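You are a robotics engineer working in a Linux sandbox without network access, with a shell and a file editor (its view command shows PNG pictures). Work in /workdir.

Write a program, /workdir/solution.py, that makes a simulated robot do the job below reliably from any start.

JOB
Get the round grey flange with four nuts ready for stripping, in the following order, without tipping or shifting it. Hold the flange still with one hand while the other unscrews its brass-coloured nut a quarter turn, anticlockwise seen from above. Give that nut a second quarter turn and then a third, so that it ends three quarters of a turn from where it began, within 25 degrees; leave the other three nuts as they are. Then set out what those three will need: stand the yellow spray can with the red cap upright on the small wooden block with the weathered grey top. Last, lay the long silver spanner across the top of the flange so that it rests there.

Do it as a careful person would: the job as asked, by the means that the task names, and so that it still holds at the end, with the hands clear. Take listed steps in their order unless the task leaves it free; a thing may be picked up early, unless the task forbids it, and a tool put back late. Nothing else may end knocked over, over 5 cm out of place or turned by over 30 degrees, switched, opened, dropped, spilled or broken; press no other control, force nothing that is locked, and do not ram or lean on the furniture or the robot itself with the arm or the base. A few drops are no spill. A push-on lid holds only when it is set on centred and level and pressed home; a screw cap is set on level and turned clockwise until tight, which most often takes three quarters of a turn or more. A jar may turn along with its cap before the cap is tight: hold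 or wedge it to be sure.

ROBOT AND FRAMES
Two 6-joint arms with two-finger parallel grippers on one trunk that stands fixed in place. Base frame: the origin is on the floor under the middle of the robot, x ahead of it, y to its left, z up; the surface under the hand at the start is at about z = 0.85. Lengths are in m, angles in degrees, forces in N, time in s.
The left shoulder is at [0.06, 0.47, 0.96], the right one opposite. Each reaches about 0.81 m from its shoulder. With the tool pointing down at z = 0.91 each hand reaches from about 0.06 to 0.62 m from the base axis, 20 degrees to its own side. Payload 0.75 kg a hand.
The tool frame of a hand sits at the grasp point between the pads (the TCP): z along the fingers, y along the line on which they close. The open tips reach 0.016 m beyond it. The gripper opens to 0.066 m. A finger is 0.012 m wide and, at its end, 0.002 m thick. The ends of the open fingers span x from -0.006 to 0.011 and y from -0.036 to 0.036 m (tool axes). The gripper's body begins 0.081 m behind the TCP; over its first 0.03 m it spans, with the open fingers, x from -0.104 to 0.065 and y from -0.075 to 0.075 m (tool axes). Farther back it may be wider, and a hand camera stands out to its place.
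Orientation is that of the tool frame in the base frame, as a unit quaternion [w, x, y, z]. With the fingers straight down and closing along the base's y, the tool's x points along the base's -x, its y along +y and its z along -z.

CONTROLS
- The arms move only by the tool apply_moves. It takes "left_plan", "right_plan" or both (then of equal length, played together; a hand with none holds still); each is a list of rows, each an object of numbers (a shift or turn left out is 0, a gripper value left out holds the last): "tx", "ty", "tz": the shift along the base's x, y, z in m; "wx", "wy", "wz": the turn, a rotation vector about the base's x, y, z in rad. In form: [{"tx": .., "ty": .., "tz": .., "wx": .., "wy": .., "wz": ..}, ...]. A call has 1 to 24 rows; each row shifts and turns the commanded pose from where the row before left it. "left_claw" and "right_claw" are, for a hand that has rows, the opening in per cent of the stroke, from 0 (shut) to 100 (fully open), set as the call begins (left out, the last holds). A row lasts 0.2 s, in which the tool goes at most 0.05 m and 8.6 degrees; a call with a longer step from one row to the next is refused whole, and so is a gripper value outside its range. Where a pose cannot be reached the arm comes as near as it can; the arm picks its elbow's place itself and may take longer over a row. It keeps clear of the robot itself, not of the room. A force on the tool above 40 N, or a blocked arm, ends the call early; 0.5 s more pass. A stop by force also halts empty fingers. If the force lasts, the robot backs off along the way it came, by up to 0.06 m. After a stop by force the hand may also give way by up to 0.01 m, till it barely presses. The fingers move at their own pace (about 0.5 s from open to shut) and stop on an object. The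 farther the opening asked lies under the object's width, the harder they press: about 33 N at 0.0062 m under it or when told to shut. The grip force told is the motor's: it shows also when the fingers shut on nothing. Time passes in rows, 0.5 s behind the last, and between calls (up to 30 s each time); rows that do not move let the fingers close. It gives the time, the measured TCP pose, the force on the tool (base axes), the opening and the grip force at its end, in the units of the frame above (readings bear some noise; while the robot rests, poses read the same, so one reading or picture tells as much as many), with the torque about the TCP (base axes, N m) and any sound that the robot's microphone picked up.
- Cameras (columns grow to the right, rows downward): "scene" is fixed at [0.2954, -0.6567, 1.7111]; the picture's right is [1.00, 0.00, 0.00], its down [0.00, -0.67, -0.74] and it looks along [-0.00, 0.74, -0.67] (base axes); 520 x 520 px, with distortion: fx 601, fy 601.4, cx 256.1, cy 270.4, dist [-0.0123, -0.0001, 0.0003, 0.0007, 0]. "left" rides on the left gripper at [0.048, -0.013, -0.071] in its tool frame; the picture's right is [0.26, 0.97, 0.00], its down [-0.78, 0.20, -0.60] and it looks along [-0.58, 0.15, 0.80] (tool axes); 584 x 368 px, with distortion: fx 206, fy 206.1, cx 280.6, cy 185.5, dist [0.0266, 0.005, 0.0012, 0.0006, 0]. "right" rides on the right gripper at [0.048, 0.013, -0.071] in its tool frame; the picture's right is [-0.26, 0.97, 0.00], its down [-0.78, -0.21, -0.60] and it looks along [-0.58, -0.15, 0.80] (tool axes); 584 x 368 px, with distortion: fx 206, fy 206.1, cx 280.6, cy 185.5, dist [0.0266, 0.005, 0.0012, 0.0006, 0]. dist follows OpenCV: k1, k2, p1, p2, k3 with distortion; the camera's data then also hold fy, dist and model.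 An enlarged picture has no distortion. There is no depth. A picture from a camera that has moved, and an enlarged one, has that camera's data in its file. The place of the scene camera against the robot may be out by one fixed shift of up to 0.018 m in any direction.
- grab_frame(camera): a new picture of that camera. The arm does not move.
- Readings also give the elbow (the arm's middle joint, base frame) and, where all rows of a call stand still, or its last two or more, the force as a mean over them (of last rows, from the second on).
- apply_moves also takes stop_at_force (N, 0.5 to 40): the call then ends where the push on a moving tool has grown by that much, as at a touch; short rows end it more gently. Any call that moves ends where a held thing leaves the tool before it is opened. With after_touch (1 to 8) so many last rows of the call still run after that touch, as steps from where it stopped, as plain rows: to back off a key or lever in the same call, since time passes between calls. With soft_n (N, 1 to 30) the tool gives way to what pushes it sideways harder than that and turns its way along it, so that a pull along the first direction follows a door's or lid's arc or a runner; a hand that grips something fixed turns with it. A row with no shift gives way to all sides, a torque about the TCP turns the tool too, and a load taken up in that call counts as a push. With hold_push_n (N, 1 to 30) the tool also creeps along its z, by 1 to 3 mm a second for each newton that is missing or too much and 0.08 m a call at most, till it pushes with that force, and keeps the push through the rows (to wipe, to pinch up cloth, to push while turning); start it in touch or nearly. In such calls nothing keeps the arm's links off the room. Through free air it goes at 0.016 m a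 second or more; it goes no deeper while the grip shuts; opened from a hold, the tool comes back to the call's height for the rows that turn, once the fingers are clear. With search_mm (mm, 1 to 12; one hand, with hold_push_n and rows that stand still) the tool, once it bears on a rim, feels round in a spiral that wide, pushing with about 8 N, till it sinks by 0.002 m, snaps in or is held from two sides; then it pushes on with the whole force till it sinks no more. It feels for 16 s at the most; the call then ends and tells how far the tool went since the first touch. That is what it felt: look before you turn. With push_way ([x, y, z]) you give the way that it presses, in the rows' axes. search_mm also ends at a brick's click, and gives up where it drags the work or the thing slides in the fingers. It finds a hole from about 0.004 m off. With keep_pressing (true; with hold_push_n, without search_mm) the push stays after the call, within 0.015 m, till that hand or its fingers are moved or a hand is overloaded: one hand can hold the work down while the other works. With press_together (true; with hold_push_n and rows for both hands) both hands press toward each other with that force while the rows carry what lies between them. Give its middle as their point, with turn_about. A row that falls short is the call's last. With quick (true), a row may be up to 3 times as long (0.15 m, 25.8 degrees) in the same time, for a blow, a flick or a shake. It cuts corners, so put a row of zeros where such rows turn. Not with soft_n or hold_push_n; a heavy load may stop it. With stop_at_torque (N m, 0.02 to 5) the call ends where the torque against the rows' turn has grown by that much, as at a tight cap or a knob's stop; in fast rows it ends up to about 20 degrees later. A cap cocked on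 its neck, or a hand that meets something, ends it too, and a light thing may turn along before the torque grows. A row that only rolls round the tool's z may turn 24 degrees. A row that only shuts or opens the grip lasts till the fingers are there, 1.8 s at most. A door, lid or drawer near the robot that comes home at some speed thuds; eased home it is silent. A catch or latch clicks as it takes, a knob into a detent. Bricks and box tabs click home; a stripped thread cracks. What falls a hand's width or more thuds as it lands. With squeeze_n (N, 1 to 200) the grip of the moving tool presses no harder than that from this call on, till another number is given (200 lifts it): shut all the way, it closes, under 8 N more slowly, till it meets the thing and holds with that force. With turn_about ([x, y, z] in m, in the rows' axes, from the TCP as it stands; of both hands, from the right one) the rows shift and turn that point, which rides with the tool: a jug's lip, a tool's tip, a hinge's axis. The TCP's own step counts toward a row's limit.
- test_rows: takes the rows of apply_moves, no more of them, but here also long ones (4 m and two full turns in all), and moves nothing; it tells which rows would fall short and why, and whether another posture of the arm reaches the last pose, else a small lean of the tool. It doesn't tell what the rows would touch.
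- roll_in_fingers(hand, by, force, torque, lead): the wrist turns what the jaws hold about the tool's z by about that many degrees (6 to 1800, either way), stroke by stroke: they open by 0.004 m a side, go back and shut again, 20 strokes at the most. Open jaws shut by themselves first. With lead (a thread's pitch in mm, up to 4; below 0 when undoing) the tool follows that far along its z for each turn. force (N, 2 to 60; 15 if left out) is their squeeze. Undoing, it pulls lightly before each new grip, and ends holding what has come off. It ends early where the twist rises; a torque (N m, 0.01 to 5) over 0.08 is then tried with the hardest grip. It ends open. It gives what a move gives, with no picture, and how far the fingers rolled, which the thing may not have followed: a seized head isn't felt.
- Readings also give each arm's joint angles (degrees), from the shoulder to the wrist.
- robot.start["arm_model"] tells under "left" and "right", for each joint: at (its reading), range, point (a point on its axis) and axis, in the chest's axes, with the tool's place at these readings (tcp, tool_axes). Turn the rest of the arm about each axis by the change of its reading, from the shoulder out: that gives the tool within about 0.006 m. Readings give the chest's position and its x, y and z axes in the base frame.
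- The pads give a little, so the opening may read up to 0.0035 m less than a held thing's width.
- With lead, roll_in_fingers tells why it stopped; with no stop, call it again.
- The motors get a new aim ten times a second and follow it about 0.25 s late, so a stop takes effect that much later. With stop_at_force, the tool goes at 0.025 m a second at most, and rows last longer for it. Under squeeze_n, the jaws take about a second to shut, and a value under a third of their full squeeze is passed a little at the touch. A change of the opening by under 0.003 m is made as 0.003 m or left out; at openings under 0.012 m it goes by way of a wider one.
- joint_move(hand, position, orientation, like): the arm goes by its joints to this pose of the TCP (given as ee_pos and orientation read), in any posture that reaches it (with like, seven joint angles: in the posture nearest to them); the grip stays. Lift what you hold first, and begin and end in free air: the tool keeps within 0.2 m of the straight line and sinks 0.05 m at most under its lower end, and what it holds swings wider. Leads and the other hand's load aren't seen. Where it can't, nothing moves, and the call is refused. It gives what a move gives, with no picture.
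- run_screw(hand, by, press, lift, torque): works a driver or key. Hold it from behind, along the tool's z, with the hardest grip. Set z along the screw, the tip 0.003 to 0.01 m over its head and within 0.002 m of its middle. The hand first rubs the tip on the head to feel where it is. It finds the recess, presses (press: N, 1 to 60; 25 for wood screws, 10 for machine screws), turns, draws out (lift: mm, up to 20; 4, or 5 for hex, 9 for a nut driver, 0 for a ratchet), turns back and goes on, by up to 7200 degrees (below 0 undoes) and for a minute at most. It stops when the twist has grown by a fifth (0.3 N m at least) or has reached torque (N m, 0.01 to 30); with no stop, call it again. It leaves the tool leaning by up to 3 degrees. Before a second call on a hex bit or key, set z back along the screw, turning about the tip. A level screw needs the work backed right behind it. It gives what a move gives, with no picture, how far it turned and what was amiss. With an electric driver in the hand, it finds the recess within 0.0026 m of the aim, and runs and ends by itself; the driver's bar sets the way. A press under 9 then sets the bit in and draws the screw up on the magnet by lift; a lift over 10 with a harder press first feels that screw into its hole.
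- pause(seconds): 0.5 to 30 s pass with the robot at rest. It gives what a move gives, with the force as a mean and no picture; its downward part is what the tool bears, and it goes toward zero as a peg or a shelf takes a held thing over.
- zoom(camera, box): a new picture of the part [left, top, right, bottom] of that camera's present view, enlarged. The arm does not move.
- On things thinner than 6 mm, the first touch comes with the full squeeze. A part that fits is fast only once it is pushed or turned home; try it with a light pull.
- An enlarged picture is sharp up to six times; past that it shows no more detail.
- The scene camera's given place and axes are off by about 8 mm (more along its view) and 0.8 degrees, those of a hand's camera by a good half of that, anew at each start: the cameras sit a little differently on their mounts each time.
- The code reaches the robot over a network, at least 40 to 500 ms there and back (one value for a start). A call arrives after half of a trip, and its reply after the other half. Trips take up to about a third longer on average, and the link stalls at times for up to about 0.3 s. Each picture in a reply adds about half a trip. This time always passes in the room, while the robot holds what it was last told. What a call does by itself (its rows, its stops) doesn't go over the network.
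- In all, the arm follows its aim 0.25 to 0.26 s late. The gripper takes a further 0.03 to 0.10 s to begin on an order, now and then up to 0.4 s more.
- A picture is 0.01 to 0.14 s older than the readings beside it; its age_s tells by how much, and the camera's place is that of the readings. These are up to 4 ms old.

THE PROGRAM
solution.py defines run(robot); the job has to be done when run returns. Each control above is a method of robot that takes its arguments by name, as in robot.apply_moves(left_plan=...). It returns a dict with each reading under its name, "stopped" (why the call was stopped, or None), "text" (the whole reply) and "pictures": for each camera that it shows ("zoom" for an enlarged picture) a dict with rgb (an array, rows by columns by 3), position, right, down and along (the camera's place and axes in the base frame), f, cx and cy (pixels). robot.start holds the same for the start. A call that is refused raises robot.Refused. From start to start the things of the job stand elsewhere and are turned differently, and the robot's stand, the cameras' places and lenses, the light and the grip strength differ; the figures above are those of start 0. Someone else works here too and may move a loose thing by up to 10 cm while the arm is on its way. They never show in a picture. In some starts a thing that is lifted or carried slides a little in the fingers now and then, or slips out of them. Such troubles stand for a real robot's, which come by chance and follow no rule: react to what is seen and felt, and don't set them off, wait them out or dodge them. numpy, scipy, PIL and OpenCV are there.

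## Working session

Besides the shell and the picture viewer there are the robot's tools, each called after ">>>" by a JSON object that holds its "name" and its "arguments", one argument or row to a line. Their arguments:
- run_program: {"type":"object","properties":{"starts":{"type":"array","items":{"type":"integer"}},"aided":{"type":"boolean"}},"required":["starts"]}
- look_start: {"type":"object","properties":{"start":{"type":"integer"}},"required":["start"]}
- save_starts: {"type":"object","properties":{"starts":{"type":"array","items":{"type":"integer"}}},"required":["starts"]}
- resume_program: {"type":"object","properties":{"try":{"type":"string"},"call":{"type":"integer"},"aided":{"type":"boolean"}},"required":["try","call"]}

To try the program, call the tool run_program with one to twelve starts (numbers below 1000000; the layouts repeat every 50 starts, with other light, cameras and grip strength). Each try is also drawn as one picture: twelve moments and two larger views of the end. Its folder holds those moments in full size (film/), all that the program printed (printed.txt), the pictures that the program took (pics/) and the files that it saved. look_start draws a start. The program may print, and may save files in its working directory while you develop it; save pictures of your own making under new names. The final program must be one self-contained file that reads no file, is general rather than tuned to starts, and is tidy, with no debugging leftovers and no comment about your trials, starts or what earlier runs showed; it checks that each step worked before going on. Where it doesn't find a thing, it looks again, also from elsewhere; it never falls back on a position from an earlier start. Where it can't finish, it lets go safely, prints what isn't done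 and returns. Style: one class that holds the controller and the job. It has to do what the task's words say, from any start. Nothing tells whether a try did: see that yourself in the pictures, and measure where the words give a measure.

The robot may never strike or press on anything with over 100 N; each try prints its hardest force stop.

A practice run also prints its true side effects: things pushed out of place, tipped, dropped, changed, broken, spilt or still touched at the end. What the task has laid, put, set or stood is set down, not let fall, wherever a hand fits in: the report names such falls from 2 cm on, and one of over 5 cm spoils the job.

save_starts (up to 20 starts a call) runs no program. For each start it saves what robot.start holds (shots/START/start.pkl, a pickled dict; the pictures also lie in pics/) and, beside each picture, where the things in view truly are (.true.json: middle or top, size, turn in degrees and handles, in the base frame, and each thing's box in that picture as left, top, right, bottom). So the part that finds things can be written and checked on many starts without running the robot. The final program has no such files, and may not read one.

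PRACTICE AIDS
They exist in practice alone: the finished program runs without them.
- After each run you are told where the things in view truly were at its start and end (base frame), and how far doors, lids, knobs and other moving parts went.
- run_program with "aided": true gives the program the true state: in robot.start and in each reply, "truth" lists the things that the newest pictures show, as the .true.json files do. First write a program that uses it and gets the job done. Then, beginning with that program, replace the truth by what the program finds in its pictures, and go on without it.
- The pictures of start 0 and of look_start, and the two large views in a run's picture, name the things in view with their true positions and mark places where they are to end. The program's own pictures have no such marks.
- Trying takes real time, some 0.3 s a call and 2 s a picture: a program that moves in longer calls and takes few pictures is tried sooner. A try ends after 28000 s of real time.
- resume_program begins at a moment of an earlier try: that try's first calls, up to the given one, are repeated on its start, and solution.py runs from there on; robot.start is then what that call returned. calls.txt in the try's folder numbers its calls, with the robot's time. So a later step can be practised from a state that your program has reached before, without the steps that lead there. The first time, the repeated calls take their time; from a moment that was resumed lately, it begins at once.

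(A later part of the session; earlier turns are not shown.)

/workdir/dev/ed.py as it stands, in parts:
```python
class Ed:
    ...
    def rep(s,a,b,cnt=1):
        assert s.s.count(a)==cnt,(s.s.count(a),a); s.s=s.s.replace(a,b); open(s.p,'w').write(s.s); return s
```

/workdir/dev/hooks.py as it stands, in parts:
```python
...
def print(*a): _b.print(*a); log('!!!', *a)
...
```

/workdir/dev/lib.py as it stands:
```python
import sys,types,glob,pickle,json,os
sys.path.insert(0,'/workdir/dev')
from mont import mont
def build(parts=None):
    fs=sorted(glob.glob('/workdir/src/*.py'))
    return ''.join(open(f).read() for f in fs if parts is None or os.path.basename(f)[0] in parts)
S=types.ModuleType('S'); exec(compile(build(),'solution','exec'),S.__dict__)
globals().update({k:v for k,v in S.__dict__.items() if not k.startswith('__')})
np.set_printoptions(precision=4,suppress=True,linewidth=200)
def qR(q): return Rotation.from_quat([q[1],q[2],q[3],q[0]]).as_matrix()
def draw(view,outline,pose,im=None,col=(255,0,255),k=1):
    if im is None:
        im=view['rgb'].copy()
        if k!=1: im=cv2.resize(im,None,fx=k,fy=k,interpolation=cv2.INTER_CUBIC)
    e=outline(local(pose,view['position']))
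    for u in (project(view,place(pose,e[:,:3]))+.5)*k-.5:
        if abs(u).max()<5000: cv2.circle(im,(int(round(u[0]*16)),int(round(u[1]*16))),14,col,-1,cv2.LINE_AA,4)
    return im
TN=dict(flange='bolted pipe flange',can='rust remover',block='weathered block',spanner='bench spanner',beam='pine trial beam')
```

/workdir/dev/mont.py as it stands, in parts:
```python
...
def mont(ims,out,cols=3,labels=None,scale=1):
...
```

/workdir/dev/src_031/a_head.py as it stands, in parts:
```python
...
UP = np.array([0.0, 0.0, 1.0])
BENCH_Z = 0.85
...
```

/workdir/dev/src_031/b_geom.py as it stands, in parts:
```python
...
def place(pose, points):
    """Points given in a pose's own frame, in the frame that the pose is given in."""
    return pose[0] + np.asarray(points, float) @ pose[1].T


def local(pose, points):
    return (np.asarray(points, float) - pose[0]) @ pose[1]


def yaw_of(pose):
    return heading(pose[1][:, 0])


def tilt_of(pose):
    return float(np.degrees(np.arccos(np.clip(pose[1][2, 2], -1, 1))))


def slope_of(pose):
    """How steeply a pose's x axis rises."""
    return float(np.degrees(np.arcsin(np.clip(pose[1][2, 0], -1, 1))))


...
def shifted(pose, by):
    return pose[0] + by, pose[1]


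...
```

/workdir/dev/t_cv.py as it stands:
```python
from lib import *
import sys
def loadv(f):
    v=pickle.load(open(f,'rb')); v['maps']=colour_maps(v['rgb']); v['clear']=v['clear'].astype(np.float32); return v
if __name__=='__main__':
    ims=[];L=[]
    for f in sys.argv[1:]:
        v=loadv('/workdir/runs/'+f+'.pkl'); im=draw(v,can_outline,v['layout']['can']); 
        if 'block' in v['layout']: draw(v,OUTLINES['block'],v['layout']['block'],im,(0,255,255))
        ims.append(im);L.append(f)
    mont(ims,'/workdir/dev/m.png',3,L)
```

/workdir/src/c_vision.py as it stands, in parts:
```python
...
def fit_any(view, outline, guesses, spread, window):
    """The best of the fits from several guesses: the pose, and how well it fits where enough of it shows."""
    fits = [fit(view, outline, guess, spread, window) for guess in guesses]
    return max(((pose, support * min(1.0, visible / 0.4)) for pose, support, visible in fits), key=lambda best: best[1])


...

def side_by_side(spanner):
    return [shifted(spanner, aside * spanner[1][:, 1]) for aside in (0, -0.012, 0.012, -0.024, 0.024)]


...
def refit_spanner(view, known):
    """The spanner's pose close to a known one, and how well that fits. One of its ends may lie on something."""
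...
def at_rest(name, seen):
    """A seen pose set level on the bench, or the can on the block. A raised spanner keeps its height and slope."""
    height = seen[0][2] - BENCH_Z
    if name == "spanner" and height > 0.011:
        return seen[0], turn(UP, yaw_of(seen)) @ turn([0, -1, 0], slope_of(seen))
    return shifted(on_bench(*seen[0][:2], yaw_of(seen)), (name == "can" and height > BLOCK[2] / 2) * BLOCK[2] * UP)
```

```bash
cd /workdir/dev; L=../runs/032_start35/log.txt; sed -n 40,275p $L | grep -v "^  v\|settle\|fit_nut\|skew\|face_brass" | sed 's/ gap / g/; s/_claw//' | cut -c1-190
```

```text
  > level (right, 67.54) -> ([626.9 153.2 850.0] yaw 67.5 tilt 0.0)
  > best_fit (can, 0.8) -> None
  > best_fit (block, 0.8) -> ([321.3 -83.6 849.7] yaw 83.8 tilt 0.3)
  > plan_hold () -> (0.8494, ([-48.6 48.4 71.6] yaw 69.8 tilt 107.8), 0.062, [-10.223  -16.3949], -9.39, [-22.3136   0.0632  -7.0747  17.7747  68.8964  19.8108 -10.223  -16.3949])
== hold_flange
#15 t71 R1 right=93.9 [477.4 -14.4 1011.1] cmd [0.0 0.0 0.0] 0d err [-0.8 0.8 -9.5] rot 1.3 F [10 11 8] g62.0 0N o [1160.0] 1 
#16 t76 R24 [562.2 123.3 979.6] cmd [84.7 139.3 -29.7] 81d err [0.1 -1.6 -1.8] rot 0.3 F [-11 -24 6] g62.0 0N o [1160.2] 1 
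#17 t78 R3 [563.3 126.8 968.9] cmd [1.4 3.4 -11.4] 0d err [-0.3 0.1 0.7] rot 0.3 F [-9 -23 6] g62.0 0N o [1160.2] 0 
  > level (right) -> ([608.9 162.5 850.0] yaw 67.5 tilt 0.0)
  > level_on_flange (right) -> True
  > plan_hold () -> (0.5542, ([-47.0 47.7 71.6] yaw 68.4 tilt 108.0), 0.062, [-10.1258 -16.2992], -9.474, [-23.9627   0.0617 -10.0085  18.0272  68.7583  19.781  -10.1258 -16.2992])
#19 t84 R5 [548.5 137.9 960.1] cmd [-16.4 10.5 -16.1] 2d err [1.6 0.6 7.3] rot 0.5 F [0 -0 4] g62.0 0N o [1160.5] 1 
#20 t86 R3 [546.5 136.8 946.6] cmd [-1.6 -0.6 -10.4] 0d err [-0.4 -0.5 -3.1] rot 0.5 F [-0 1 3] g62.0 0N o [1160.5] 0 
  > level (right) -> ([607.7 164.6 850.0] yaw -0.0 tilt 0.0)
  > level_on_flange (right) -> True
#22 t87 R3 [545.1 138.5 935.8] cmd [-0.8 2.6 -9.6] 0d err [-0.6 -0.9 -1.2] rot 0.7 F [-4 -8 8] g62.0 0N o [1160.5] 1 
== press_flange
#23 t90 R14 hold_push_n=3 keep_pressing=True [544.4 140.9 925.5] cmd [0.0 0.0 0.0] 0d err [-0.7 2.4 -10.3] rot 1.6 F [-3 -0 10] g61.5 0N o [1160.6] 1 
#24 t94 R14 hold_push_n=3 keep_pressing=True [544.3 141.2 925.2] cmd [0.0 0.0 0.0] 0d err [-0.1 0.3 -0.3] rot 1.7 F [-6 -8 11] g60.9 0N o [1160.7] 1 
  = hold miss [-0.1 3.1 1.6] tip r [61.2 1.9] slack [7.0]
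#25 t95 L1 left=51.5 [310.1 379.6 1160.7] cmd [0.0 0.0 0.0] 0d err [0.1 0.3 0.0] rot 1.0 F [1 -0 -1] g34.0 0N o [925.3] 12 
#26 t100 L24 [593.9 237.0 993.1] cmd [286.8 -145.5 -162.3] 34d err [-3.0 2.9 -5.3] rot 0.3 F [-28 11 -8] g34.0 0N o [925.3] 11 
  > level (left, 67.54) -> ([632.3 146.0 850.0] yaw 67.5 tilt 0.0)
  = turned 0.0 truth 0.0 nut in tool [-23.5 -28.9 110.8]
== stroke
#29 t103 L10 [636.9 205.8 960.4] cmd [47.2 -33.7 -40.4] 11d err [-4.2 2.5 7.7] rot 1.5 F [2 1 4] g34.0 0N o [925.3] 11 
    left hand out of reach, approached as far as the arm can: row 9 (row 9: the arm is stretched; short by 0.007 m and 1.0 degrees)
#30 t104 L4 [639.1 203.7 936.5] cmd [4.2 -2.5 -19.1] 2d err [-2.0 0.4 -4.8] rot 0.8 F [3 -1 4] g34.0 0N o [925.3] 12 
  > level (left, 67.54) -> ([629.6 146.3 850.0] yaw 67.5 tilt 0.0)
  = turned -0.2 truth 0.0 nut in tool [-1.3 -1.2 36.7]
#33 t106 L4 [640.5 202.8 929.3] cmd [7.7 -5.4 -19.3] 1d err [-6.3 4.5 12.1] rot 1.3 F [-12 6 1] g34.0 0N o [925.3] 11 
    left hand out of reach, approached as far as the arm can: row 2 (row 2: the arm is stretched; short by 0.008 m and 0.0 degrees)
#34 t107 L4 [647.2 198.7 906.7] cmd [6.3 -4.5 -14.6] 1d err [0.4 0.4 -8.0] rot 0.2 F [21 -8 6] g33.7 0N o [925.2] 12 
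  = turned 1.1 truth 0.0 nut in tool [-2.2 -2.1 5.9]
#36 t108 L1 left=0.0 [646.3 197.4 907.6] cmd [0.0 0.0 0.0] 0d err [-0.9 -1.3 0.9] rot 0.3 F [-6 3 -0] g20.6 33N o [925.3] 12 
#37 t110 L6 [646.5 196.2 907.1] cmd [0.0 0.0 0.0] 32d err [0.2 -1.2 -0.5] rot 0.9 F [14 -6 3] g20.9 33N o [925.3] 11 
#38 t111 L1 left=51.5 [645.6 196.4 916.5] cmd [0.0 0.0 0.0] 0d err [-0.9 0.2 9.4] rot 0.6 F [-11 5 2] g33.9 0N o [925.3] 12 
  = turned 28.0 truth 29.1 nut in tool [-4.1 2.2 14.4]
== stroke
#40 t113 L4 [642.0 200.0 906.9] cmd [-2.4 1.1 18.0] 1d err [-1.2 2.5 -27.6] rot 2.0 F [12 -5 -5] g33.9 0N o [925.3] 11 
#41 t114 L5 [641.8 200.4 906.9] cmd [1.2 -2.5 27.6] 0d err [-1.4 2.9 -27.6] rot 2.1 F [17 -6 -4] g33.9 0N o [925.3] 12 
    left hand out of reach, approached as far as the arm can: row 1 (row 1: the arm is stretched; short by 0.008 m and 0.0 degrees)
#42 t116 L5 [641.5 198.9 934.0] cmd [1.4 -2.9 27.6] 2d err [-1.7 1.4 -0.5] rot 0.3 F [-2 1 -4] g33.9 0N o [925.3] 12 
    left hand out of reach, approached as far as the arm can: row 4 (row 4: the arm is stretched; short by 0.008 m and 1.0 degrees)
#43 t118 L11 [635.4 202.3 954.7] cmd [-2.8 7.0 2.9] 63d err [-3.3 -3.6 17.8] rot 2.7 F [-6 1 2] g33.9 0N o [925.3] 11 
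#44 t119 L2 [635.4 202.3 954.8] cmd [3.3 3.6 -4.3] 0d err [-3.3 -3.6 4.4] rot 2.7 F [-6 2 2] g33.9 0N o [925.3] 12 
    left hand out of reach, approached as far as the arm can: row 1 (row 1: the arm is stretched; short by 0.007 m and 0.0 degrees)
#45 t120 L3 [638.6 208.0 920.1] cmd [3.3 3.6 -8.6] 3d err [-0.1 2.1 -26.1] rot 2.4 F [24 -9 -1] g33.9 0N o [925.3] 11 
#46 t121 L2 [639.5 206.7 949.0] cmd [0.1 -2.1 3.0] 0d err [0.8 0.8 25.9] rot 0.3 F [-10 5 1] g33.9 0N o [925.3] 11 
  > level (left, 67.54) -> ([628.4 147.0 850.0] yaw 67.5 tilt 0.0)
  = turned 30.2 truth 29.1 nut in tool [4.3 -1.0 49.5]
#49 t123 L4 [638.8 203.1 907.3] cmd [-0.0 -3.8 -16.7] 2d err [-0.7 0.2 -25.0] rot 2.3 F [31 -12 0] g33.9 0N o [925.3] 12 
#50 t124 L2 [640.2 202.5 929.9] cmd [0.7 -0.2 6.3] 0d err [0.7 -0.4 16.3] rot 0.8 F [-2 2 -2] g33.9 0N o [925.3] 12 
#51 t126 L4 [644.2 200.1 923.1] cmd [5.4 -3.4 -15.8] 0d err [-1.4 1.0 9.0] rot 0.3 F [-6 4 2] g34.0 0N o [925.3] 11 
#52 t127 L3 [646.9 198.9 915.4] cmd [1.4 -1.0 -11.4] 0d err [1.3 -0.2 3.7] rot 0.4 F [-1 0 5] g33.9 0N o [925.3] 12 
#53 t128 L2 [645.8 199.3 892.9] cmd [-1.3 0.2 -6.4] 0d err [0.2 0.2 -16.1] rot 0.9 F [28 -10 5] g33.9 0N o [925.2] 13 
#54 t129 L2 [647.4 198.5 905.3] cmd [-0.2 -0.2 4.3] 0d err [1.8 -0.6 8.1] rot 0.5 F [-1 0 0] g33.7 0N o [925.3] 12 
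  = turned 32.3 truth 29.1 nut in tool [-4.3 -0.2 5.9]
#56 t130 L1 left=0.0 [646.6 198.5 905.1] cmd [0.0 0.0 0.0] 0d err [-0.8 0.0 -0.2] rot 0.4 F [8 -2 3] g19.5 33N o [925.3] 12 
#57 t132 L7 [645.9 197.0 904.9] cmd [0.0 0.0 0.0] 33d err [-0.7 -1.5 -0.2] rot 1.3 F [-13 5 1] g20.4 33N o [925.2] 11 
#58 t133 L1 left=51.5 [646.3 194.9 906.8] cmd [0.0 0.0 0.0] 0d err [0.4 -2.1 1.9] rot 1.0 F [-4 2 1] g33.9 0N o [925.1] 11 
  = turned 59.6 truth 59.3 nut in tool [-5.3 1.9 6.5]
== stroke
#60 t134 L2 [646.5 200.0 908.2] cmd [2.5 5.0 0.6] 4d err [-2.3 0.1 0.8] rot 0.7 F [-1 0 2] g34.4 0N o [925.1] 11 
#61 t135 L1 left=0.0 [646.8 198.4 907.8] cmd [0.0 0.0 0.0] 0d err [0.3 -1.6 -0.4] rot 0.5 F [19 -9 7] g20.6 33N o [925.0] 11 
#62 t137 L6 [643.5 199.1 901.6] cmd [0.0 0.0 0.0] 30d err [-3.3 0.7 -6.2] rot 1.9 F [1 -2 5] g20.9 33N o [925.1] 10 
#63 t138 L1 left=51.5 [646.6 197.9 906.5] cmd [0.0 0.0 0.0] 0d err [3.1 -1.2 4.9] rot 1.0 F [20 -11 6] g33.0 0N o [925.1] 13 
  = turned 88.1 truth 87.1 nut in tool [-3.1 -1.2 6.4]
== stroke
#65 t139 L4 [646.6 198.0 906.5] cmd [-1.1 0.5 18.0] 1d err [1.1 -0.4 -18.0] rot 0.0 F [21 -10 7] g33.0 0N o [925.1] 12 
    left hand out of reach, approached as far as the arm can: row 1 (row 1: the arm is stretched; short by 0.006 m and 0.0 degrees)
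#66 t140 L4 [643.6 200.5 906.2] cmd [-1.1 0.4 18.0] 0d err [-1.9 2.1 -18.3] rot 1.0 F [18 -9 1] g33.5 0N o [925.1] 12 
    left hand out of reach, approached as far as the arm can: row 3 (row 3: the arm is stretched; short by 0.007 m and 0.0 degrees)
#67 t141 L4 [641.2 201.7 926.9] cmd [1.9 -2.1 18.3] 1d err [-4.3 3.3 2.4] rot 0.6 F [-5 2 0] g33.9 0N o [925.1] 13 
    left hand out of reach, approached as far as the arm can: row 3 (row 3: the arm is stretched; short by 0.005 m and 0.0 degrees)
#68 t142 L3 [638.6 202.9 917.0] cmd [-3.6 1.3 9.4] 1d err [1.0 -0.1 -19.3] rot 1.6 F [31 -14 1] g33.9 0N o [925.1] 12 
#69 t144 L4 [636.2 203.9 959.1] cmd [-1.0 0.1 19.3] 0d err [-1.4 0.9 22.8] rot 0.7 F [-10 5 0] g33.9 0N o [925.1] 12 
#70 t147 L11 [639.9 205.2 928.8] cmd [3.2 2.1 -18.0] 61d err [0.5 -0.8 -12.3] rot 2.0 F [10 -4 -1] g33.9 0N o [925.1] 12 
  > level (left, 67.54) -> ([630.2 147.1 850.0] yaw 67.5 tilt 0.0)
  = turned 86.8 truth 87.1 nut in tool [-4.2 -1.6 29.4]
#73 t148 L4 [639.9 205.4 928.7] cmd [7.6 -6.1 -14.5] 1d err [-7.6 6.3 14.4] rot 2.1 F [9 -4 -1] g33.9 0N o [925.1] 11 
    left hand out of reach, approached as far as the arm can: row 1 (row 1: the arm is stretched; short by 0.006 m and 0.0 degrees)
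#74 t149 L4 [647.4 201.1 927.9] cmd [7.6 -6.3 -14.4] 2d err [-0.1 2.0 13.6] rot 1.1 F [-10 5 0] g33.9 0N o [925.1] 11 
#75 t151 L3 [649.7 199.6 905.0] cmd [0.1 -2.0 -13.9] 0d err [2.2 0.5 -9.0] rot 0.8 F [28 -10 5] g33.7 0N o [925.1] 12 
#76 t152 L2 [648.4 200.4 904.9] cmd [-2.2 -0.5 1.0] 0d err [0.9 1.3 -1.1] rot 0.7 F [33 -12 6] g33.7 0N o [925.1] 12 
#77 t152 L2 [648.0 200.0 904.9] cmd [-0.9 -1.3 2.1] 0d err [0.5 0.9 -2.1] rot 0.7 F [12 -2 0] g34.0 0N o [925.1] 11 
#78 t154 L2 [645.8 199.5 905.1] cmd [-0.5 -0.9 3.4] 0d err [-1.7 0.4 -3.2] rot 0.3 F [-3 3 -5] g33.9 0N o [925.1] 12 
  = turned 89.4 truth 87.1 nut in tool [-5.5 -0.4 5.2]
#80 t155 L2 [646.8 195.9 923.9] cmd [3.1 -0.0 3.2] 0d err [-2.1 -3.6 15.6] rot 1.2 F [-13 5 0] g33.9 0N o [925.1] 11 
#81 t156 L2 [648.2 197.6 921.5] cmd [2.1 3.6 -3.4] 0d err [-0.7 -1.9 1.0] rot 1.2 F [-11 3 1] g33.9 0N o [925.1] 10 
#82 t157 L2 [650.5 198.1 905.4] cmd [0.7 1.9 -5.8] 0d err [1.6 -1.4 -10.3] rot 1.0 F [18 -9 3] g33.7 0N o [925.1] 11 
#83 t158 L1 left=0.0 [649.9 199.0 904.4] cmd [0.0 0.0 0.0] 0d err [-0.6 0.9 -1.0] rot 0.8 F [23 -10 3] g19.5 33N o [925.1] 11 
#84 t160 L7 [649.2 200.8 904.9] cmd [0.0 0.0 0.0] 33d err [-0.7 1.8 0.5] rot 1.6 F [-21 9 -2] g20.3 33N o [925.1] 7 
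#85 t161 L1 left=51.5 [648.8 199.7 906.7] cmd [0.0 0.0 0.0] 0d err [-0.4 -1.1 1.8] rot 1.3 F [-8 2 -2] g34.3 0N o [925.0] 10 
  = turned 119.0 truth 116.5 nut in tool [-0.9 0.9 5.0]
== stroke
#87 t162 L2 [647.6 201.0 908.3] cmd [-1.4 2.5 1.6] 1d err [0.2 -1.2 -0.0] rot 1.4 F [16 -8 3] g33.7 0N o [924.8] 10 
#88 t163 L1 left=0.0 [646.9 200.7 907.2] cmd [0.0 0.0 0.0] 0d err [-0.7 -0.3 -1.1] rot 1.2 F [-22 7 -3] g20.6 33N o [924.9] 11 
#89 t165 L6 [649.0 199.6 924.4] cmd [0.0 0.0 0.0] 32d err [2.1 -1.1 17.2] rot 2.4 F [-6 1 2] g20.9 33N o [924.8] 11 
#90 t166 L1 left=51.5 [645.4 202.1 913.7] cmd [0.0 0.0 0.0] 0d err [-3.6 2.5 -10.7] rot 2.0 F [-6 1 2] g33.7 0N o [924.8] 10 
  = turned 149.2 truth 148.6 nut in tool [1.0 4.6 11.4]
== stroke
#92 t167 L4 [645.6 202.2 914.0] cmd [-1.6 0.7 18.0] 2d err [1.8 -0.6 -17.7] rot 0.1 F [-6 1 2] g33.7 0N o [924.7] 12 
    left hand out of reach, approached as far as the arm can: row 1 (row 1: the arm is stretched; short by 0.006 m and 1.0 degrees)
#93 t168 L4 [643.9 203.7 914.3] cmd [-1.8 0.6 17.7] 0d err [0.1 0.9 -17.4] rot 0.6 F [-3 0 -4] g33.7 0N o [924.7] 11 
    left hand out of reach, approached as far as the arm can: row 3 (row 3: the arm is stretched; short by 0.006 m and 0.0 degrees)
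#94 t169 L4 [643.4 206.2 926.3] cmd [-0.1 -0.9 17.4] 1d err [-0.4 3.4 -5.4] rot 0.7 F [-2 2 -2] g33.7 0N o [924.7] 12 
    left hand out of reach, approached as far as the arm can: row 3 (row 3: the arm is stretched; short by 0.007 m and 0.0 degrees)
#95 t170 L3 [637.4 205.1 923.4] cmd [-5.3 -0.5 11.4] 1d err [-0.7 -0.6 -14.3] rot 1.4 F [23 -9 -1] g33.7 0N o [924.7] 11 
#96 t171 L3 [638.4 204.2 957.2] cmd [0.7 0.6 14.3] 0d err [0.3 -1.5 19.5] rot 1.5 F [-11 4 -0] g33.7 0N o [924.7] 12 
    left hand out of reach, approached as far as the arm can: row 2 (row 2: the arm is stretched; short by 0.007 m and 0.0 degrees)
#97 t174 L11 [631.8 206.9 921.6] cmd [-5.7 5.5 -16.2] 62d err [-0.9 -2.8 -19.4] rot 16.6 F [21 -8 5] g33.7 0N o [925.6] -4 stopped in row 9 (left hand): the force on the tool passed its limi
    stopped in row 9 (left hand): the force on the tool passed its limit at 40 N (the readings are from after the stop); the commanded pose is now the measured one
#98 t175 L4 [630.4 207.4 910.3] cmd [0.9 2.8 4.5] 17d err [-2.3 -2.3 -15.8] rot 5.5 F [-25 10 -4] g33.7 0N o [925.4] -2 stopped in row 4 (left hand): the force on the tool passed its limit a
    stopped in row 4 (left hand): the force on the tool passed its limit at 40 N (the readings are from after the stop); the commanded pose is now the measured one
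#99 t176 L4 [633.0 208.7 908.3] cmd [2.3 2.3 15.8] 6d err [0.3 -1.0 -17.8] rot 1.9 F [33 -13 2] g33.7 0N o [925.5] -2 
#100 t178 L5 [633.4 209.4 938.4] cmd [-0.3 1.0 28.4] 0d err [0.7 -0.3 1.7] rot 1.5 F [-8 2 -7] g33.7 0N o [925.5] -1 
  > level (left, 67.54) -> ([629.6 148.7 850.0] yaw 67.5 tilt 0.0)
  = turned 148.1 truth 148.6 nut in tool [-7.5 -2.3 40.6]
#103 t180 L3 [641.4 206.9 951.7] cmd [7.3 -4.8 -9.2] 0d err [0.7 2.3 22.5] rot 1.0 F [-4 2 4] g33.7 0N o [925.5] -2 
#104 t181 L4 [637.8 205.6 911.8] cmd [-0.7 -2.3 -17.9] 0d err [-2.9 1.0 -22.0] rot 2.0 F [-10 5 -6] g33.7 0N o [925.5] -2 
#105 t182 L2 [645.6 202.0 944.6] cmd [2.9 -1.0 5.2] 0d err [4.9 -2.6 27.6] rot 1.8 F [-1 1 4] g33.7 0N o [925.5] -1 
#106 t183 L2 [637.5 205.7 911.1] cmd [-4.9 2.6 -1.2] 0d err [-3.2 1.1 -32.3] rot 1.9 F [12 -4 -5] g33.7 0N o [925.5] -1 
#107 t184 L3 [646.1 201.7 941.2] cmd [9.4 -5.0 -2.8] 0d err [-0.8 1.0 32.9] rot 1.8 F [-6 3 3] g33.7 0N o [925.5] -2 
    left hand out of reach, approached as far as the arm can: row 2 (row 2: the arm is stretched; short by 0.004 m and 0.0 degrees)
#108 t185 L4 [643.7 203.0 908.4] cmd [0.8 -1.0 -22.6] 2d err [-3.2 2.3 -10.2] rot 1.5 F [-12 5 1] g33.7 0N o [925.5] -1 
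#109 t186 L2 [644.4 202.4 911.3] cmd [3.2 -2.3 -0.1] 0d err [-2.5 1.7 3.0] rot 1.0 F [-9 4 1] g33.7 0N o [925.5] -2 
    left hand out of reach, approached as far as the arm can: row 1 (row 1: the arm is stretched; short by 0.005 m and 0.0 degrees)
#110 t187 L2 [645.8 201.5 906.1] cmd [2.5 -1.7 -3.0] 1d err [-1.1 0.8 -2.2] rot 0.9 F [-6 3 2] g33.7 0N o [925.5] -0 
  = turned 152.2 truth 148.6 nut in tool [0.3 1.0 4.2]
#112 t188 L2 [646.0 201.7 905.3] cmd [-2.4 2.4 2.2] 0d err [2.6 -2.2 -3.0] rot 0.2 F [30 -13 8] g33.6 0N o [925.5] -1 
#113 t189 L2 [642.9 203.0 905.0] cmd [-2.6 2.2 3.0] 0d err [-0.5 -0.9 -3.3] rot 0.3 F [35 -14 8] g33.6 0N o [925.5] -1 
== press_flange
#114 t193 R14 hold_push_n=3 keep_pressing=True [545.4 143.4 925.4] cmd [0.0 0.0 0.0] 0d err [0.7 1.6 -0.1] rot 5.0 F [-8 -8 14] g61.3 0N o [904.9] 4 
#115 t194 L1 left=0.0 [641.7 203.5 904.3] cmd [0.0 0.0 0.0] 0d err [-0.8 -0.4 -0.6] rot 0.5 F [35 -15 8] g19.5 33N o [925.2] 13 
#116 t196 L6 [641.4 200.9 904.8] cmd [0.0 0.0 0.0] 31d err [-0.3 -2.6 0.5] rot 5.6 F [22 -9 8] g20.2 33N o [926.1] -4 stopped in row 6 (left hand): the force on the tool passed its limit at 
    stopped in row 6 (left hand): the force on the tool passed its limit at 40 N (the readings are from after the stop); the commanded pose is now the measured one
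#117 t197 L1 left=51.5 [640.7 198.9 906.6] cmd [0.0 0.0 0.0] 0d err [-0.7 -2.0 1.8] rot 1.0 F [26 -13 8] g33.9 0N o [925.8] 1 
  = turned 167.3 truth 167.0 nut in tool [-8.4 1.5 6.4]
== stroke
#119 t198 L2 [647.7 204.1 917.6] cmd [5.9 4.8 1.7] 6d err [1.1 0.4 9.3] rot 1.4 F [-14 4 0] g34.2 0N o [925.9] 0 
#120 t199 L2 [645.7 204.9 907.3] cmd [-1.1 -0.4 -2.2] 0d err [-0.9 1.2 -8.1] rot 0.9 F [17 -7 5] g34.2 0N o [926.0] 0 
== press_flange
#121 t202 R14 hold_push_n=3 keep_pressing=True [545.7 144.7 925.9] cmd [0.0 0.0 0.0] 0d err [0.2 1.3 -0.1] rot 6.8 F [-10 -14 16] g61.0 0N o [906.5] 6 
#122 t203 L1 left=0.0 [645.6 202.8 906.8] cmd [0.0 0.0 0.0] 0d err [-0.5 -2.4 0.3] rot 1.2 F [15 -6 5] g20.3 33N o [925.8] 12 
#123 t204 L3 [645.6 202.3 906.7] cmd [0.0 0.0 0.0] 13d err [0.0 -0.5 -0.1] rot 2.0 F [4 -3 0] g20.6 34N o [926.0] 13 
#124 t205 L1 left=51.5 [644.7 203.9 907.2] cmd [0.0 0.0 0.0] 0d err [-0.9 1.6 0.5] rot 1.1 F [14 -6 4] g33.6 0N o [926.0] 12 
  = turned 174.9 truth 174.6 nut in tool [-3.8 -2.4 6.9]
== stroke
#126 t206 L2 [647.9 204.4 914.2] cmd [2.7 0.1 1.1] 5d err [0.5 0.4 5.9] rot 1.1 F [-26 10 -3] g33.6 0N o [926.1] 12 
#127 t207 L2 [647.8 204.6 914.1] cmd [-0.5 -0.4 -1.5] 0d err [0.4 0.6 1.4] rot 1.1 F [-9 3 3] g33.6 0N o [926.1] 13 
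#128 t208 L2 [647.9 204.5 911.2] cmd [-0.4 -0.6 -3.0] 0d err [0.5 0.5 0.1] rot 0.8 F [-17 6 1] g33.6 0N o [926.1] 13 
#129 t209 L1 left=0.0 [648.0 203.8 910.9] cmd [0.0 0.0 0.0] 0d err [0.1 -0.7 -0.3] rot 1.0 F [-14 5 2] g20.6 33N o [926.0] 12 
#130 t210 L2 [648.3 204.0 911.0] cmd [0.0 0.0 0.0] 5d err [0.3 0.2 0.1] rot 1.8 F [-21 8 0] g20.4 33N o [925.9] 14 
#131 t211 L1 left=51.5 [648.1 204.1 910.8] cmd [0.0 0.0 0.0] 0d err [-0.2 0.1 -0.2] rot 1.5 F [-4 1 3] g33.5 0N o [926.0] 11 
  = turned 177.7 truth 175.7 nut in tool [0.2 -0.4 9.4]
== stroke
```

```bash
cd /workdir/dev; L=../runs/032_start35/log.txt; sed -n 561,590p $L | cut -c1-190; cat > t_sp35.py <<'EOF'
from t_cv import *
import re
L=open('/workdir/runs/032_start35/log.txt').read().split('\n')
fs=[L[i-1].strip() for i,l in enumerate(L) if 'not under the fingers' in l][:3]
first=[l.strip() for l in L[561:588] if l.startswith('  v') and 'left' in l]
ims=[];N=[]
for f in first+fs[1:]:
    v=loadv(f'/workdir/runs/032_start35/{f}.pkl'); known=v['layout']['spanner']
    seen,sup=refit_spanner(v,known); print(f,np.round(known[0],3),round(yaw_of(known)),np.round(seen[0],3),round(yaw_of(seen)),round(sup,2),v['wood'])
    ims.append(draw(v,spanner_outline,seen));N.append(f)
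mont(ims,'/workdir/dev/m.png',2,N)
EOF
OMP_NUM_THREADS=1 python3 t_sp35.py
```

```text
== lay_spanner
  v280_scene
  > best_fit (flange, 0.8) -> ([609.5 168.4 847.7] yaw -0.0 tilt 0.2)
  v281_scene
  > fit (([609.6 170.4 850.0] yaw -0.0 tilt 0.3), 0.9775, 1) moved [0.0 2.0 2.3]
  > face_brass () -> (([609.6 170.4 850.0] yaw 74.0 tilt 0.3), 2.52)
  > fit_nut () -> (([625.6 221.1 849.8] yaw 64.2 tilt 0.3), 1)
  > best_fit (spanner, 0.8) -> ([307.5 420.0 850.2] yaw 125.2 tilt 0.0)
#282 t512 L15 [485.0 240.6 1126.7] cmd [179.4 -143.5 -56.1] 9d err [-0.7 2.7 -0.6] rot 0.8 F [-24 12 -18] gap 65.9 0N o [1175.7] 3 
  v283_left
  > level (left) -> ([627.0 152.7 850.0] yaw 72.4 tilt 0.0)
     skew [5.1 -2.0 -0.6] rise [5.1]
  > level_on_flange (left, 0.06) -> True
  v284_left
#285 t513 L1 left_claw=100.0 [485.1 240.4 1126.9] cmd [0.0 0.0 0.0] 0d err [0.1 -0.2 0.2] rot 0.7 F [-21 12 -16] gap 65.9 0N o [1175.7] 3 
#286 t516 L14 [267.4 413.4 1047.4] cmd [-218.3 176.7 -82.0] 14d err [0.6 -3.7 2.5] rot 0.8 F [12 -4 6] gap 65.9 0N o [1175.8] 2 
  v287_left
  > best_fit (spanner, 2) -> ([325.8 395.3 851.0] yaw 126.9 tilt 0.7)
  > spanner_on_flange () -> False
  > plan_spanner () -> (([-20.3 0.0 17.7] yaw -0.0 tilt 146.0), ([20.1 13.1 34.0] yaw 33.0 tilt 0.0))
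  > hemmed_in () -> False
== pick_spanner
#288 t522 L13 [336.8 380.5 967.0] cmd [70.6 -34.3 -84.8] 45d err [-1.2 1.4 4.4] rot 0.9 F [0 -1 8] gap 65.9 0N o [1175.8] 2 
#289 t523 L3 [337.7 380.6 955.4] cmd [1.2 -1.4 -12.9] 0d err [-0.3 1.5 1.3] rot 0.8 F [1 2 8] gap 65.9 0N o [1175.8] 2 
  > settle (left, 0.004, 0.01, 3) -> True
  v290_left
  = slope -2.7 in refit_spanner [334.3 398.3 860.8]
!!! Trouble: the spanner is not under the fingers.
== withdraw
#291 t527 L13 [303.8 380.4 1150.6] cmd [-33.4 0.5 199.5] 41d err [-0.5 -0.7 -4.3] rot 0.5 F [-9 5 -13] gap 65.9 0N o [1176.0] 1 
v283_left [0.307 0.42  0.85 ] 125 [0.307 0.42  0.85 ] 125 0.0 [ 0.8415 -0.1677  0.0598]
v284_left [0.325 0.402 0.85 ] 125 [0.325 0.402 0.85 ] 125 0.0 [ 0.7988 -0.1717  0.0619]
v287_left [0.325 0.402 0.85 ] 125 [0.326 0.395 0.85 ] 127 1.0 [ 0.8249 -0.1602  0.0556]
v290_left [0.326 0.395 0.85 ] 127 [0.331 0.404 0.85 ] 128 0.55 [ 0.862  -0.1582  0.0516]Traceback (most recent call last):
  File "/workdir/dev/t_sp35.py", line 8, in <module>
    v=loadv(f'/workdir/runs/032_start35/{f}.pkl'); known=v['layout']['spanner']
  File "/workdir/dev/t_cv.py", line 4, in loadv
    v=pickle.load(open(f,'rb')); v['maps']=colour_maps(v['rgb']); v['clear']=v['clear'].astype(np.float32); return v
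                  ~~~~^^^^^^^^
FileNotFoundError: [Errno 2] No such file or directory: '/workdir/runs/032_start35/= slope -2.7 in refit_spanner [333.8 398.3 861.1].pkl'
```

View /workdir/dev/m.png

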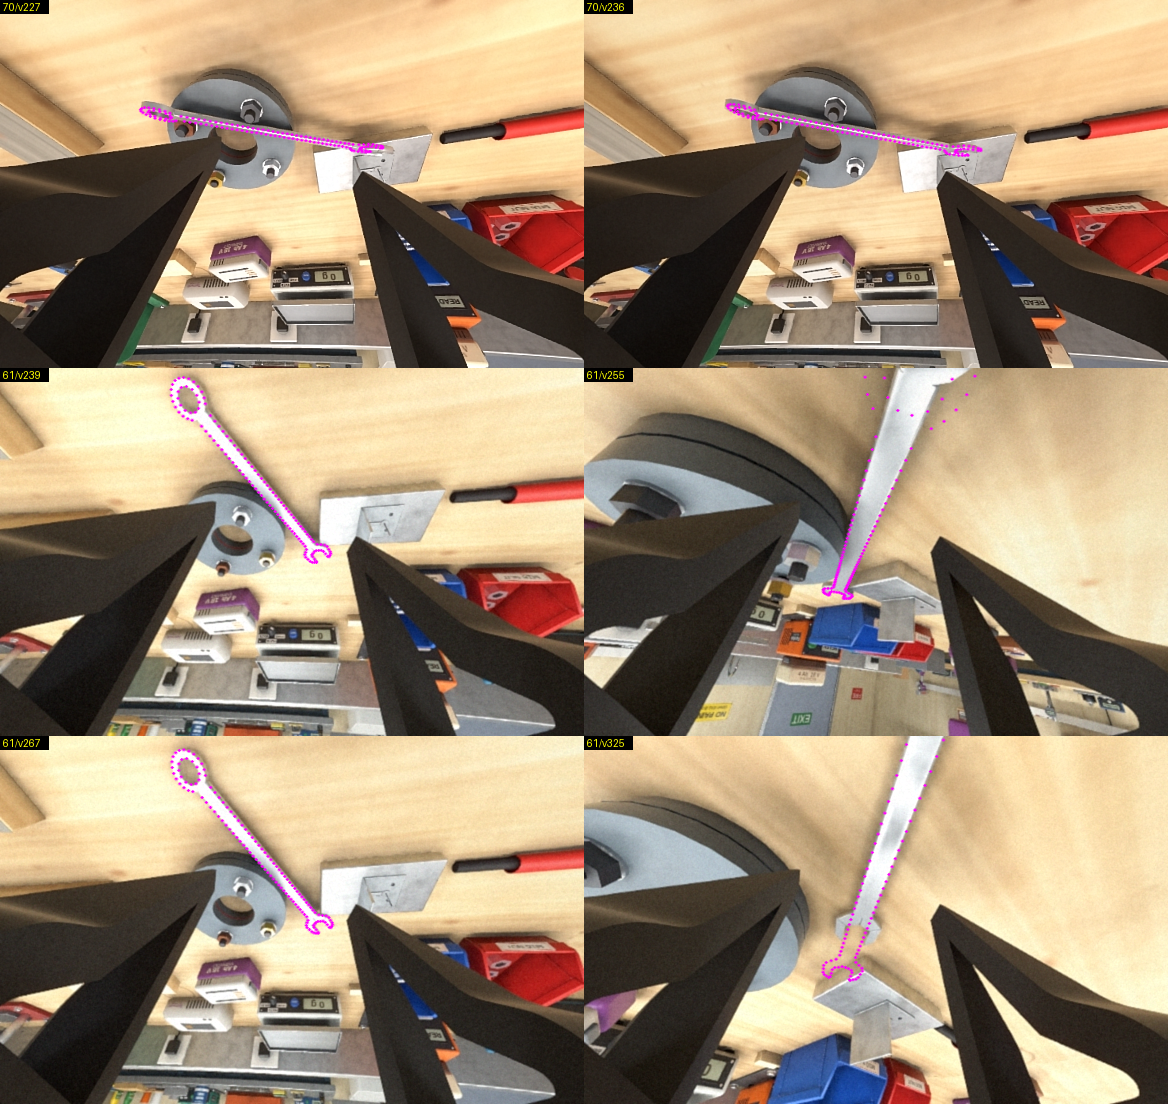

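```bash
cd /workdir/dev; cat > t_sp35.py <<'EOF'
from t_cv import *
import re
L=open('/workdir/runs/032_start35/log.txt').read().split('\n')
fs=[[x.strip() for x in L[:i] if x.startswith('  v')][-1] for i,l in enumerate(L) if 'not under the fingers' in l][:3]
ims=[];N=[]
for f in ['v287_left']+fs:
    v=loadv(f'/workdir/runs/032_start35/{f}.pkl'); known=v['layout']['spanner']
    seen,sup=refit_spanner(v,known); print(f,np.round(known[0],3),round(yaw_of(known)),np.round(seen[0],3),round(yaw_of(seen)),round(sup,2),v['wood'])
    for name,sp in [('flat',[0.01, 0.01, 0.005, 0.5, 1, 4]),('loose',[0.01, 0.01, 0.008, 3, 3, 4])]:
        s2,u=fit_any(v,spanner_outline,side_by_side(known),sp,0.007); print('   ',name,np.round(s2[0],3),round(yaw_of(s2),1),round(slope_of(s2),1),round(tilt_of(s2),1),round(u,2))
        if name=='flat': im=draw(v,spanner_outline,s2)
    ims.append(im);N.append(f)
mont(ims,'/workdir/dev/m.png',2,N)
EOF
OMP_NUM_THREADS=1 python3 t_sp35.py
```

```text
v287_left [0.325 0.402 0.85 ] 125 [0.326 0.395 0.85 ] 127 1.0 [ 0.8249 -0.1602  0.0556]
    flat [0.326 0.395 0.851] 127.0 -0.2 0.3 1.0
    loose [0.326 0.395 0.851] 126.8 -1.0 1.0 1.0
v290_left [0.326 0.395 0.85 ] 127 [0.331 0.404 0.85 ] 128 0.55 [ 0.862  -0.1582  0.0516]
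    flat [0.331 0.404 0.856] 128.0 -0.1 0.2 0.55
    loose [0.327 0.408 0.859] 128.4 -0.0 0.9 0.55
v302_left [0.325 0.395 0.85 ] 127 [0.332 0.403 0.85 ] 128 0.55 [ 0.8056 -0.1669  0.0589]
    flat [0.332 0.403 0.856] 128.0 -0.1 0.2 0.55
    loose [0.328 0.406 0.86 ] 128.4 -0.6 0.9 0.56
v316_left [0.324 0.395 0.85 ] 127 [0.334 0.403 0.85 ] 127 0.44 [ 0.8523 -0.1603  0.0543]
    flat [0.334 0.403 0.853] 127.3 -0.1 0.1 0.44
    loose [0.328 0.406 0.862] 128.4 -0.5 0.9 0.55
```

View /workdir/dev/m.png

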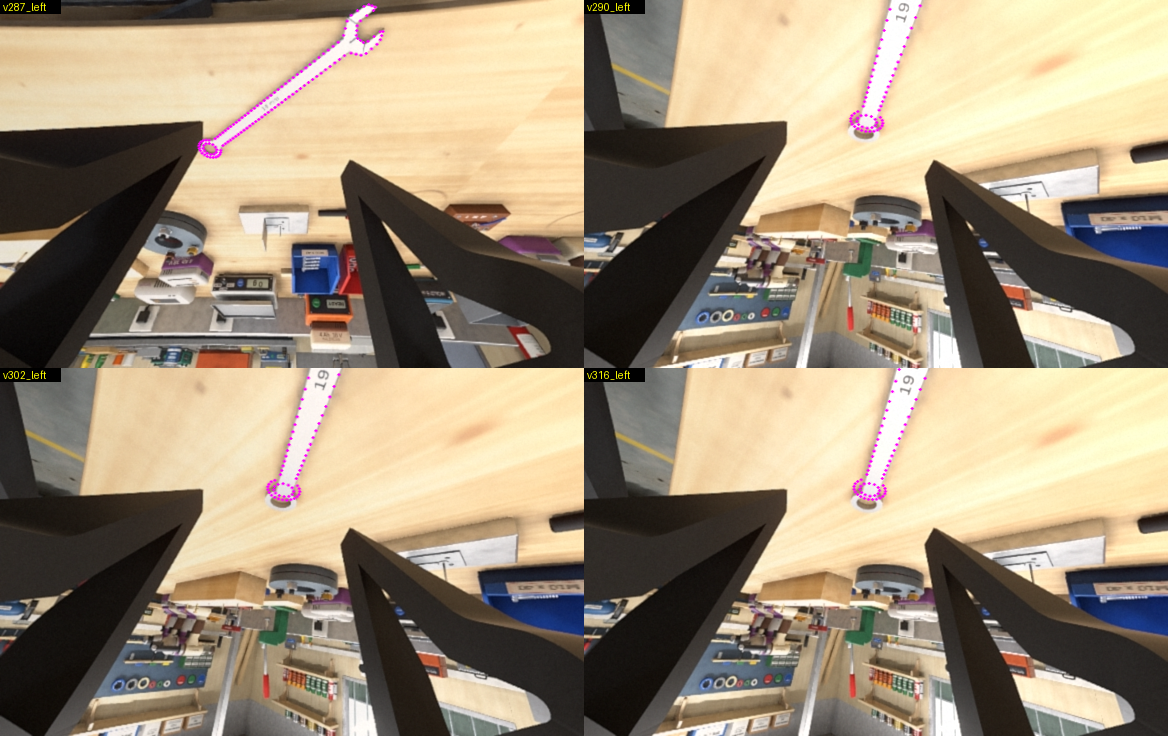

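```bash
cd /workdir/dev; python3 - <<'EOF'
from ed import Ed
e=Ed('src/c_vision.py')
e.rep('''def side_by_side(spanner):
    return [shifted(spanner, aside * spanner[1][:, 1]) for aside in (0, -0.012, 0.012, -0.024, 0.024)]
''','''def round_about(spanner):
    offsets = product((0, -0.016, 0.016), (0, -0.012, 0.012, -0.024, 0.024), [0])
    return [(place(spanner, offset), spanner[1]) for offset in offsets]
''')
e.rep('side_by_side(','round_about(',3)
EOF
sed -i 's/side_by_side/round_about/' t_sp35.py; OMP_NUM_THREADS=1 python3 t_sp35.py; cat > t_lean2.py <<'EOF'
from t_cv import *
import re,collections,time
C=collections.Counter(); S_=[]; T=[]
for d in sorted(glob.glob('/workdir/runs/02[2-7]_start*')+glob.glob('/workdir/runs/03[0-9]_start*')):
    if not os.path.exists(d+'/log.txt'): continue
    L=open(d+'/log.txt').read().split('\n'); inpick=False
    for l in L:
        if l.startswith('=='): inpick=l.startswith('== pick_spanner')
        m=re.match(r'  (v\d+_left)',l)
        if m and inpick:
            v=loadv(f'{d}/{m[1]}.pkl')
            if v['gaps']['left']<0.03: continue
            t=v['truth'].get('bench spanner',{}); known=v['layout']['spanner']
            t0=time.time(); seen,sup=refit_spanner(v,known); T.append(time.time()-t0); r=at_rest('spanner',seen)
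            truly=t['centre'][2]>0.858; got=r[0][2]>BENCH_Z; C[(truly,bool(known[0][2]>BENCH_Z),bool(got),sup>0.62)]+=1
            off=local(seen,np.array(t['centre']))*1000
            if sup>.62: S_.append(np.r_[off[:2],sup])
            if truly!=got or sup<=.72 or abs(off[0])>18: print(d[-11:],m[1],t['centre'],t.get('tilt'),np.round(known[0],3),np.round(seen[0],3),round(slope_of(seen),1),round(sup,2),np.round(off[:2]))
print('truly raised, known raised, got raised, ok',C); print(np.percentile(np.abs(S_),[5,50,90,99],axis=0),np.mean(T))
EOF
OMP_NUM_THREADS=1 python3 t_lean2.py
```

```text
v287_left [0.325 0.402 0.85 ] 125 [0.326 0.395 0.85 ] 127 1.0 [ 0.8249 -0.1602  0.0556]
    flat [0.326 0.395 0.851] 127.0 -0.2 0.3 1.0
    loose [0.326 0.395 0.851] 126.8 -1.0 1.0 1.0
v290_left [0.326 0.395 0.85 ] 127 [0.339 0.393 0.85 ] 128 1.0 [ 0.862  -0.1582  0.0516]
    flat [0.339 0.393 0.86 ] 128.5 -0.4 0.5 1.0
    loose [0.337 0.396 0.86 ] 128.3 -1.8 1.9 1.0
v302_left [0.325 0.395 0.85 ] 127 [0.338 0.393 0.85 ] 129 1.0 [ 0.8056 -0.1669  0.0589]
    flat [0.338 0.393 0.861] 128.5 -0.4 0.6 1.0
    loose [0.336 0.396 0.86 ] 128.4 -2.0 2.0 1.0
v316_left [0.324 0.395 0.85 ] 127 [0.339 0.392 0.85 ] 128 1.0 [ 0.8523 -0.1603  0.0543]
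    flat [0.339 0.392 0.862] 128.5 -0.4 0.5 1.0
    loose [0.337 0.396 0.862] 128.3 -1.9 2.0 1.0
/022_start1 v215_left [0.286, 0.455, 0.853] 0 [0.36  0.462 0.85 ] [0.374 0.489 0.85 ] 0.0 0.06 [ 5. 94.]
022_start31 v203_left [0.324, 0.113, 0.887] 0 [0.328 0.123 0.883] [0.333 0.132 0.889] 0.3 0.93 [20.  4.]
022_start32 v210_left [0.432, 0.346, 0.853] 0 [0.37  0.313 0.85 ] [0.402 0.309 0.85 ] 0.0 0.11 [-19.  43.]
022_start34 v177_left [0.338, 0.109, 0.853] 0 [0.329 0.191 0.85 ] [0.332 0.176 0.85 ] 0.0 0.54 [67. -4.]
022_start34 v204_left [0.505, 0.133, 0.886] 14 [0.503 0.16  0.884] [0.503 0.155 0.883] -1.0 0.82 [22. -3.]
022_start34 v207_left [0.505, 0.133, 0.886] 14 [0.503 0.154 0.882] [0.503 0.155 0.879] -2.8 0.69 [21. -3.]
023_start52 v170_left [0.319, 0.342, 0.853] 0 [0.305 0.399 0.85 ] [0.316 0.365 0.85 ] 0.0 0.3 [-15. -18.]
023_start53 v158_left [0.326, 0.505, 0.853] 0 [0.32  0.446 0.85 ] [0.35  0.465 0.85 ] 0.0 0.09 [ 35. -31.]
023_start57 v164_left [0.332, 0.285, 0.853] 0 [0.321 0.366 0.85 ] [0.337 0.337 0.85 ] 0.0 0.12 [  2. -52.]
024_start66 v215_left [0.34, 0.169, 0.853] 0 [0.318 0.237 0.85 ] [0.332 0.251 0.85 ] 0.0 0.34 [81. 11.]
024_start73 v382_left [0.34, 0.471, 0.853] 0 [0.422 0.445 0.85 ] [0.405 0.463 0.85 ] 0.0 0.13 [ 4. 66.]
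027_start52 v047_left [0.431, 0.244, 0.864] 170 [0.434 0.244 0.85 ] [0.428 0.24  0.85 ] 0.0 0.96 [5. 1.]
027_start52 v050_left [0.431, 0.244, 0.864] 170 [0.434 0.246 0.85 ] [0.436 0.246 0.85 ] 0.0 0.82 [-6.  1.]
027_start52 v261_left [0.381, 0.226, 0.853] 180 [0.383 0.226 0.85 ] [0.394 0.207 0.85 ] 0.0 0.68 [17. 15.]
027_start63 v050_left [0.422, 0.213, 0.853] 180 [0.478 0.242 0.85 ] [0.45  0.231 0.85 ] 0.0 0.66 [33.  4.]
030_start57 v044_left [0.32, 0.422, 0.853] 0 [0.316 0.367 0.85 ] [0.322 0.4   0.85 ] 0.0 0.14 [-6. 21.]
030_start61 v252_left [0.481, 0.306, 0.864] 171 [0.494 0.311 0.85 ] [0.495 0.315 0.85 ] 0.0 0.81 [-16.  -0.]
030_start61 v255_left [0.481, 0.306, 0.864] 171 [0.495 0.315 0.85 ] [0.504 0.322 0.85 ] 0.0 0.54 [-28.  -1.]
030_start61 v325_left [0.421, 0.301, 0.864] 170 [0.418 0.297 0.871] [0.406 0.298 0.86 ] 2.5 0.53 [15. -5.]
030_start61 v340_left [0.421, 0.301, 0.864] 170 [0.369 0.28  0.85 ] [0.367 0.276 0.85 ] 0.0 1.0 [59. -7.]
030_start61 v343_left [0.421, 0.301, 0.864] 170 [0.367 0.276 0.85 ] [0.365 0.274 0.85 ] 0.0 1.0 [62. -7.]
032_start35 v356_left [0.328, 0.401, 0.853] 0 [0.325 0.396 0.85 ] [0.335 0.402 0.85 ] 0.0 0.59 [3. 7.]
truly raised, known raised, got raised, ok Counter({(False, False, False, True): 144, (True, True, True, True): 72, (True, False, True, True): 12, (False, False, False, False): 10, (True, False, False, True): 5, (True, False, False, False): 1, (True, True, False, False): 1})
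[[ 0.1621  0.1189  0.8282]
 [ 2.5631  1.2989  1.    ]
 [ 9.9736  3.8857  1.    ]
 [29.6399  7.0293  1.    ]] 0.7879153806336072
```

```bash
cd /workdir/dev; cat > t_sp36.py <<'EOF'
from t_cv import *
ims=[];N=[]
for f in ['027_start52/v261_left','032_start35/v356_left','027_start63/v050_left','030_start61/v255_left']:
    v=loadv(f'/workdir/runs/{f}.pkl'); known=v['layout']['spanner']; print(f,v['truth']['bench spanner']['centre'],np.round(known[0],3))
    for name,g in [('old',[(place(known,[0,a,0]),known[1]) for a in (0,-.012,.012,-.024,.024)]),('new',round_about(known)),('high',[shifted(p,h*UP) for p in round_about(known) for h in (0,0.008)])]:
        s2,u=fit_any(v,spanner_outline,g,[0.01, 0.01, 0.005, 0.5, 1, 4],0.007); print('   ',name,np.round(s2[0],3),round(yaw_of(s2),1),round(slope_of(s2),1),round(tilt_of(s2),1),round(u,2))
        if name=='new': im=draw(v,spanner_outline,s2)
    ims.append(im);N.append(f)
mont(ims,'/workdir/dev/m.png',2,N)
EOF
OMP_NUM_THREADS=1 python3 t_sp36.py
```

```text
027_start52/v261_left [0.381, 0.226, 0.853] [0.383 0.226 0.85 ]
    old [0.396 0.221 0.849] 83.4 -0.0 0.0 0.65
    new [0.394 0.207 0.85 ] 83.5 0.0 0.0 0.68
    high [0.392 0.196 0.852] 83.5 -0.1 0.3 0.71
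032_start35/v356_left [0.328, 0.401, 0.853] [0.325 0.396 0.85 ]
    old [0.335 0.402 0.856] 127.8 -0.1 0.2 0.59
    new [0.335 0.402 0.856] 127.8 -0.1 0.2 0.59
    high [0.341 0.393 0.865] 128.5 -0.2 0.3 1.0
027_start63/v050_left [0.422, 0.213, 0.853] [0.478 0.242 0.85 ]
    old [0.472 0.241 0.858] -154.6 0.5 0.6 0.47
    new [0.45  0.231 0.856] -154.5 0.3 0.4 0.66
    high [0.45  0.231 0.856] -154.5 0.3 0.4 0.66
030_start61/v255_left [0.481, 0.306, 0.864] [0.495 0.315 0.85 ]
    old [0.489 0.315 0.851] 33.6 0.1 0.1 0.42
    new [0.504 0.322 0.861] 33.5 0.4 0.4 0.54
    high [0.495 0.315 0.865] 33.6 0.0 0.0 0.68
```

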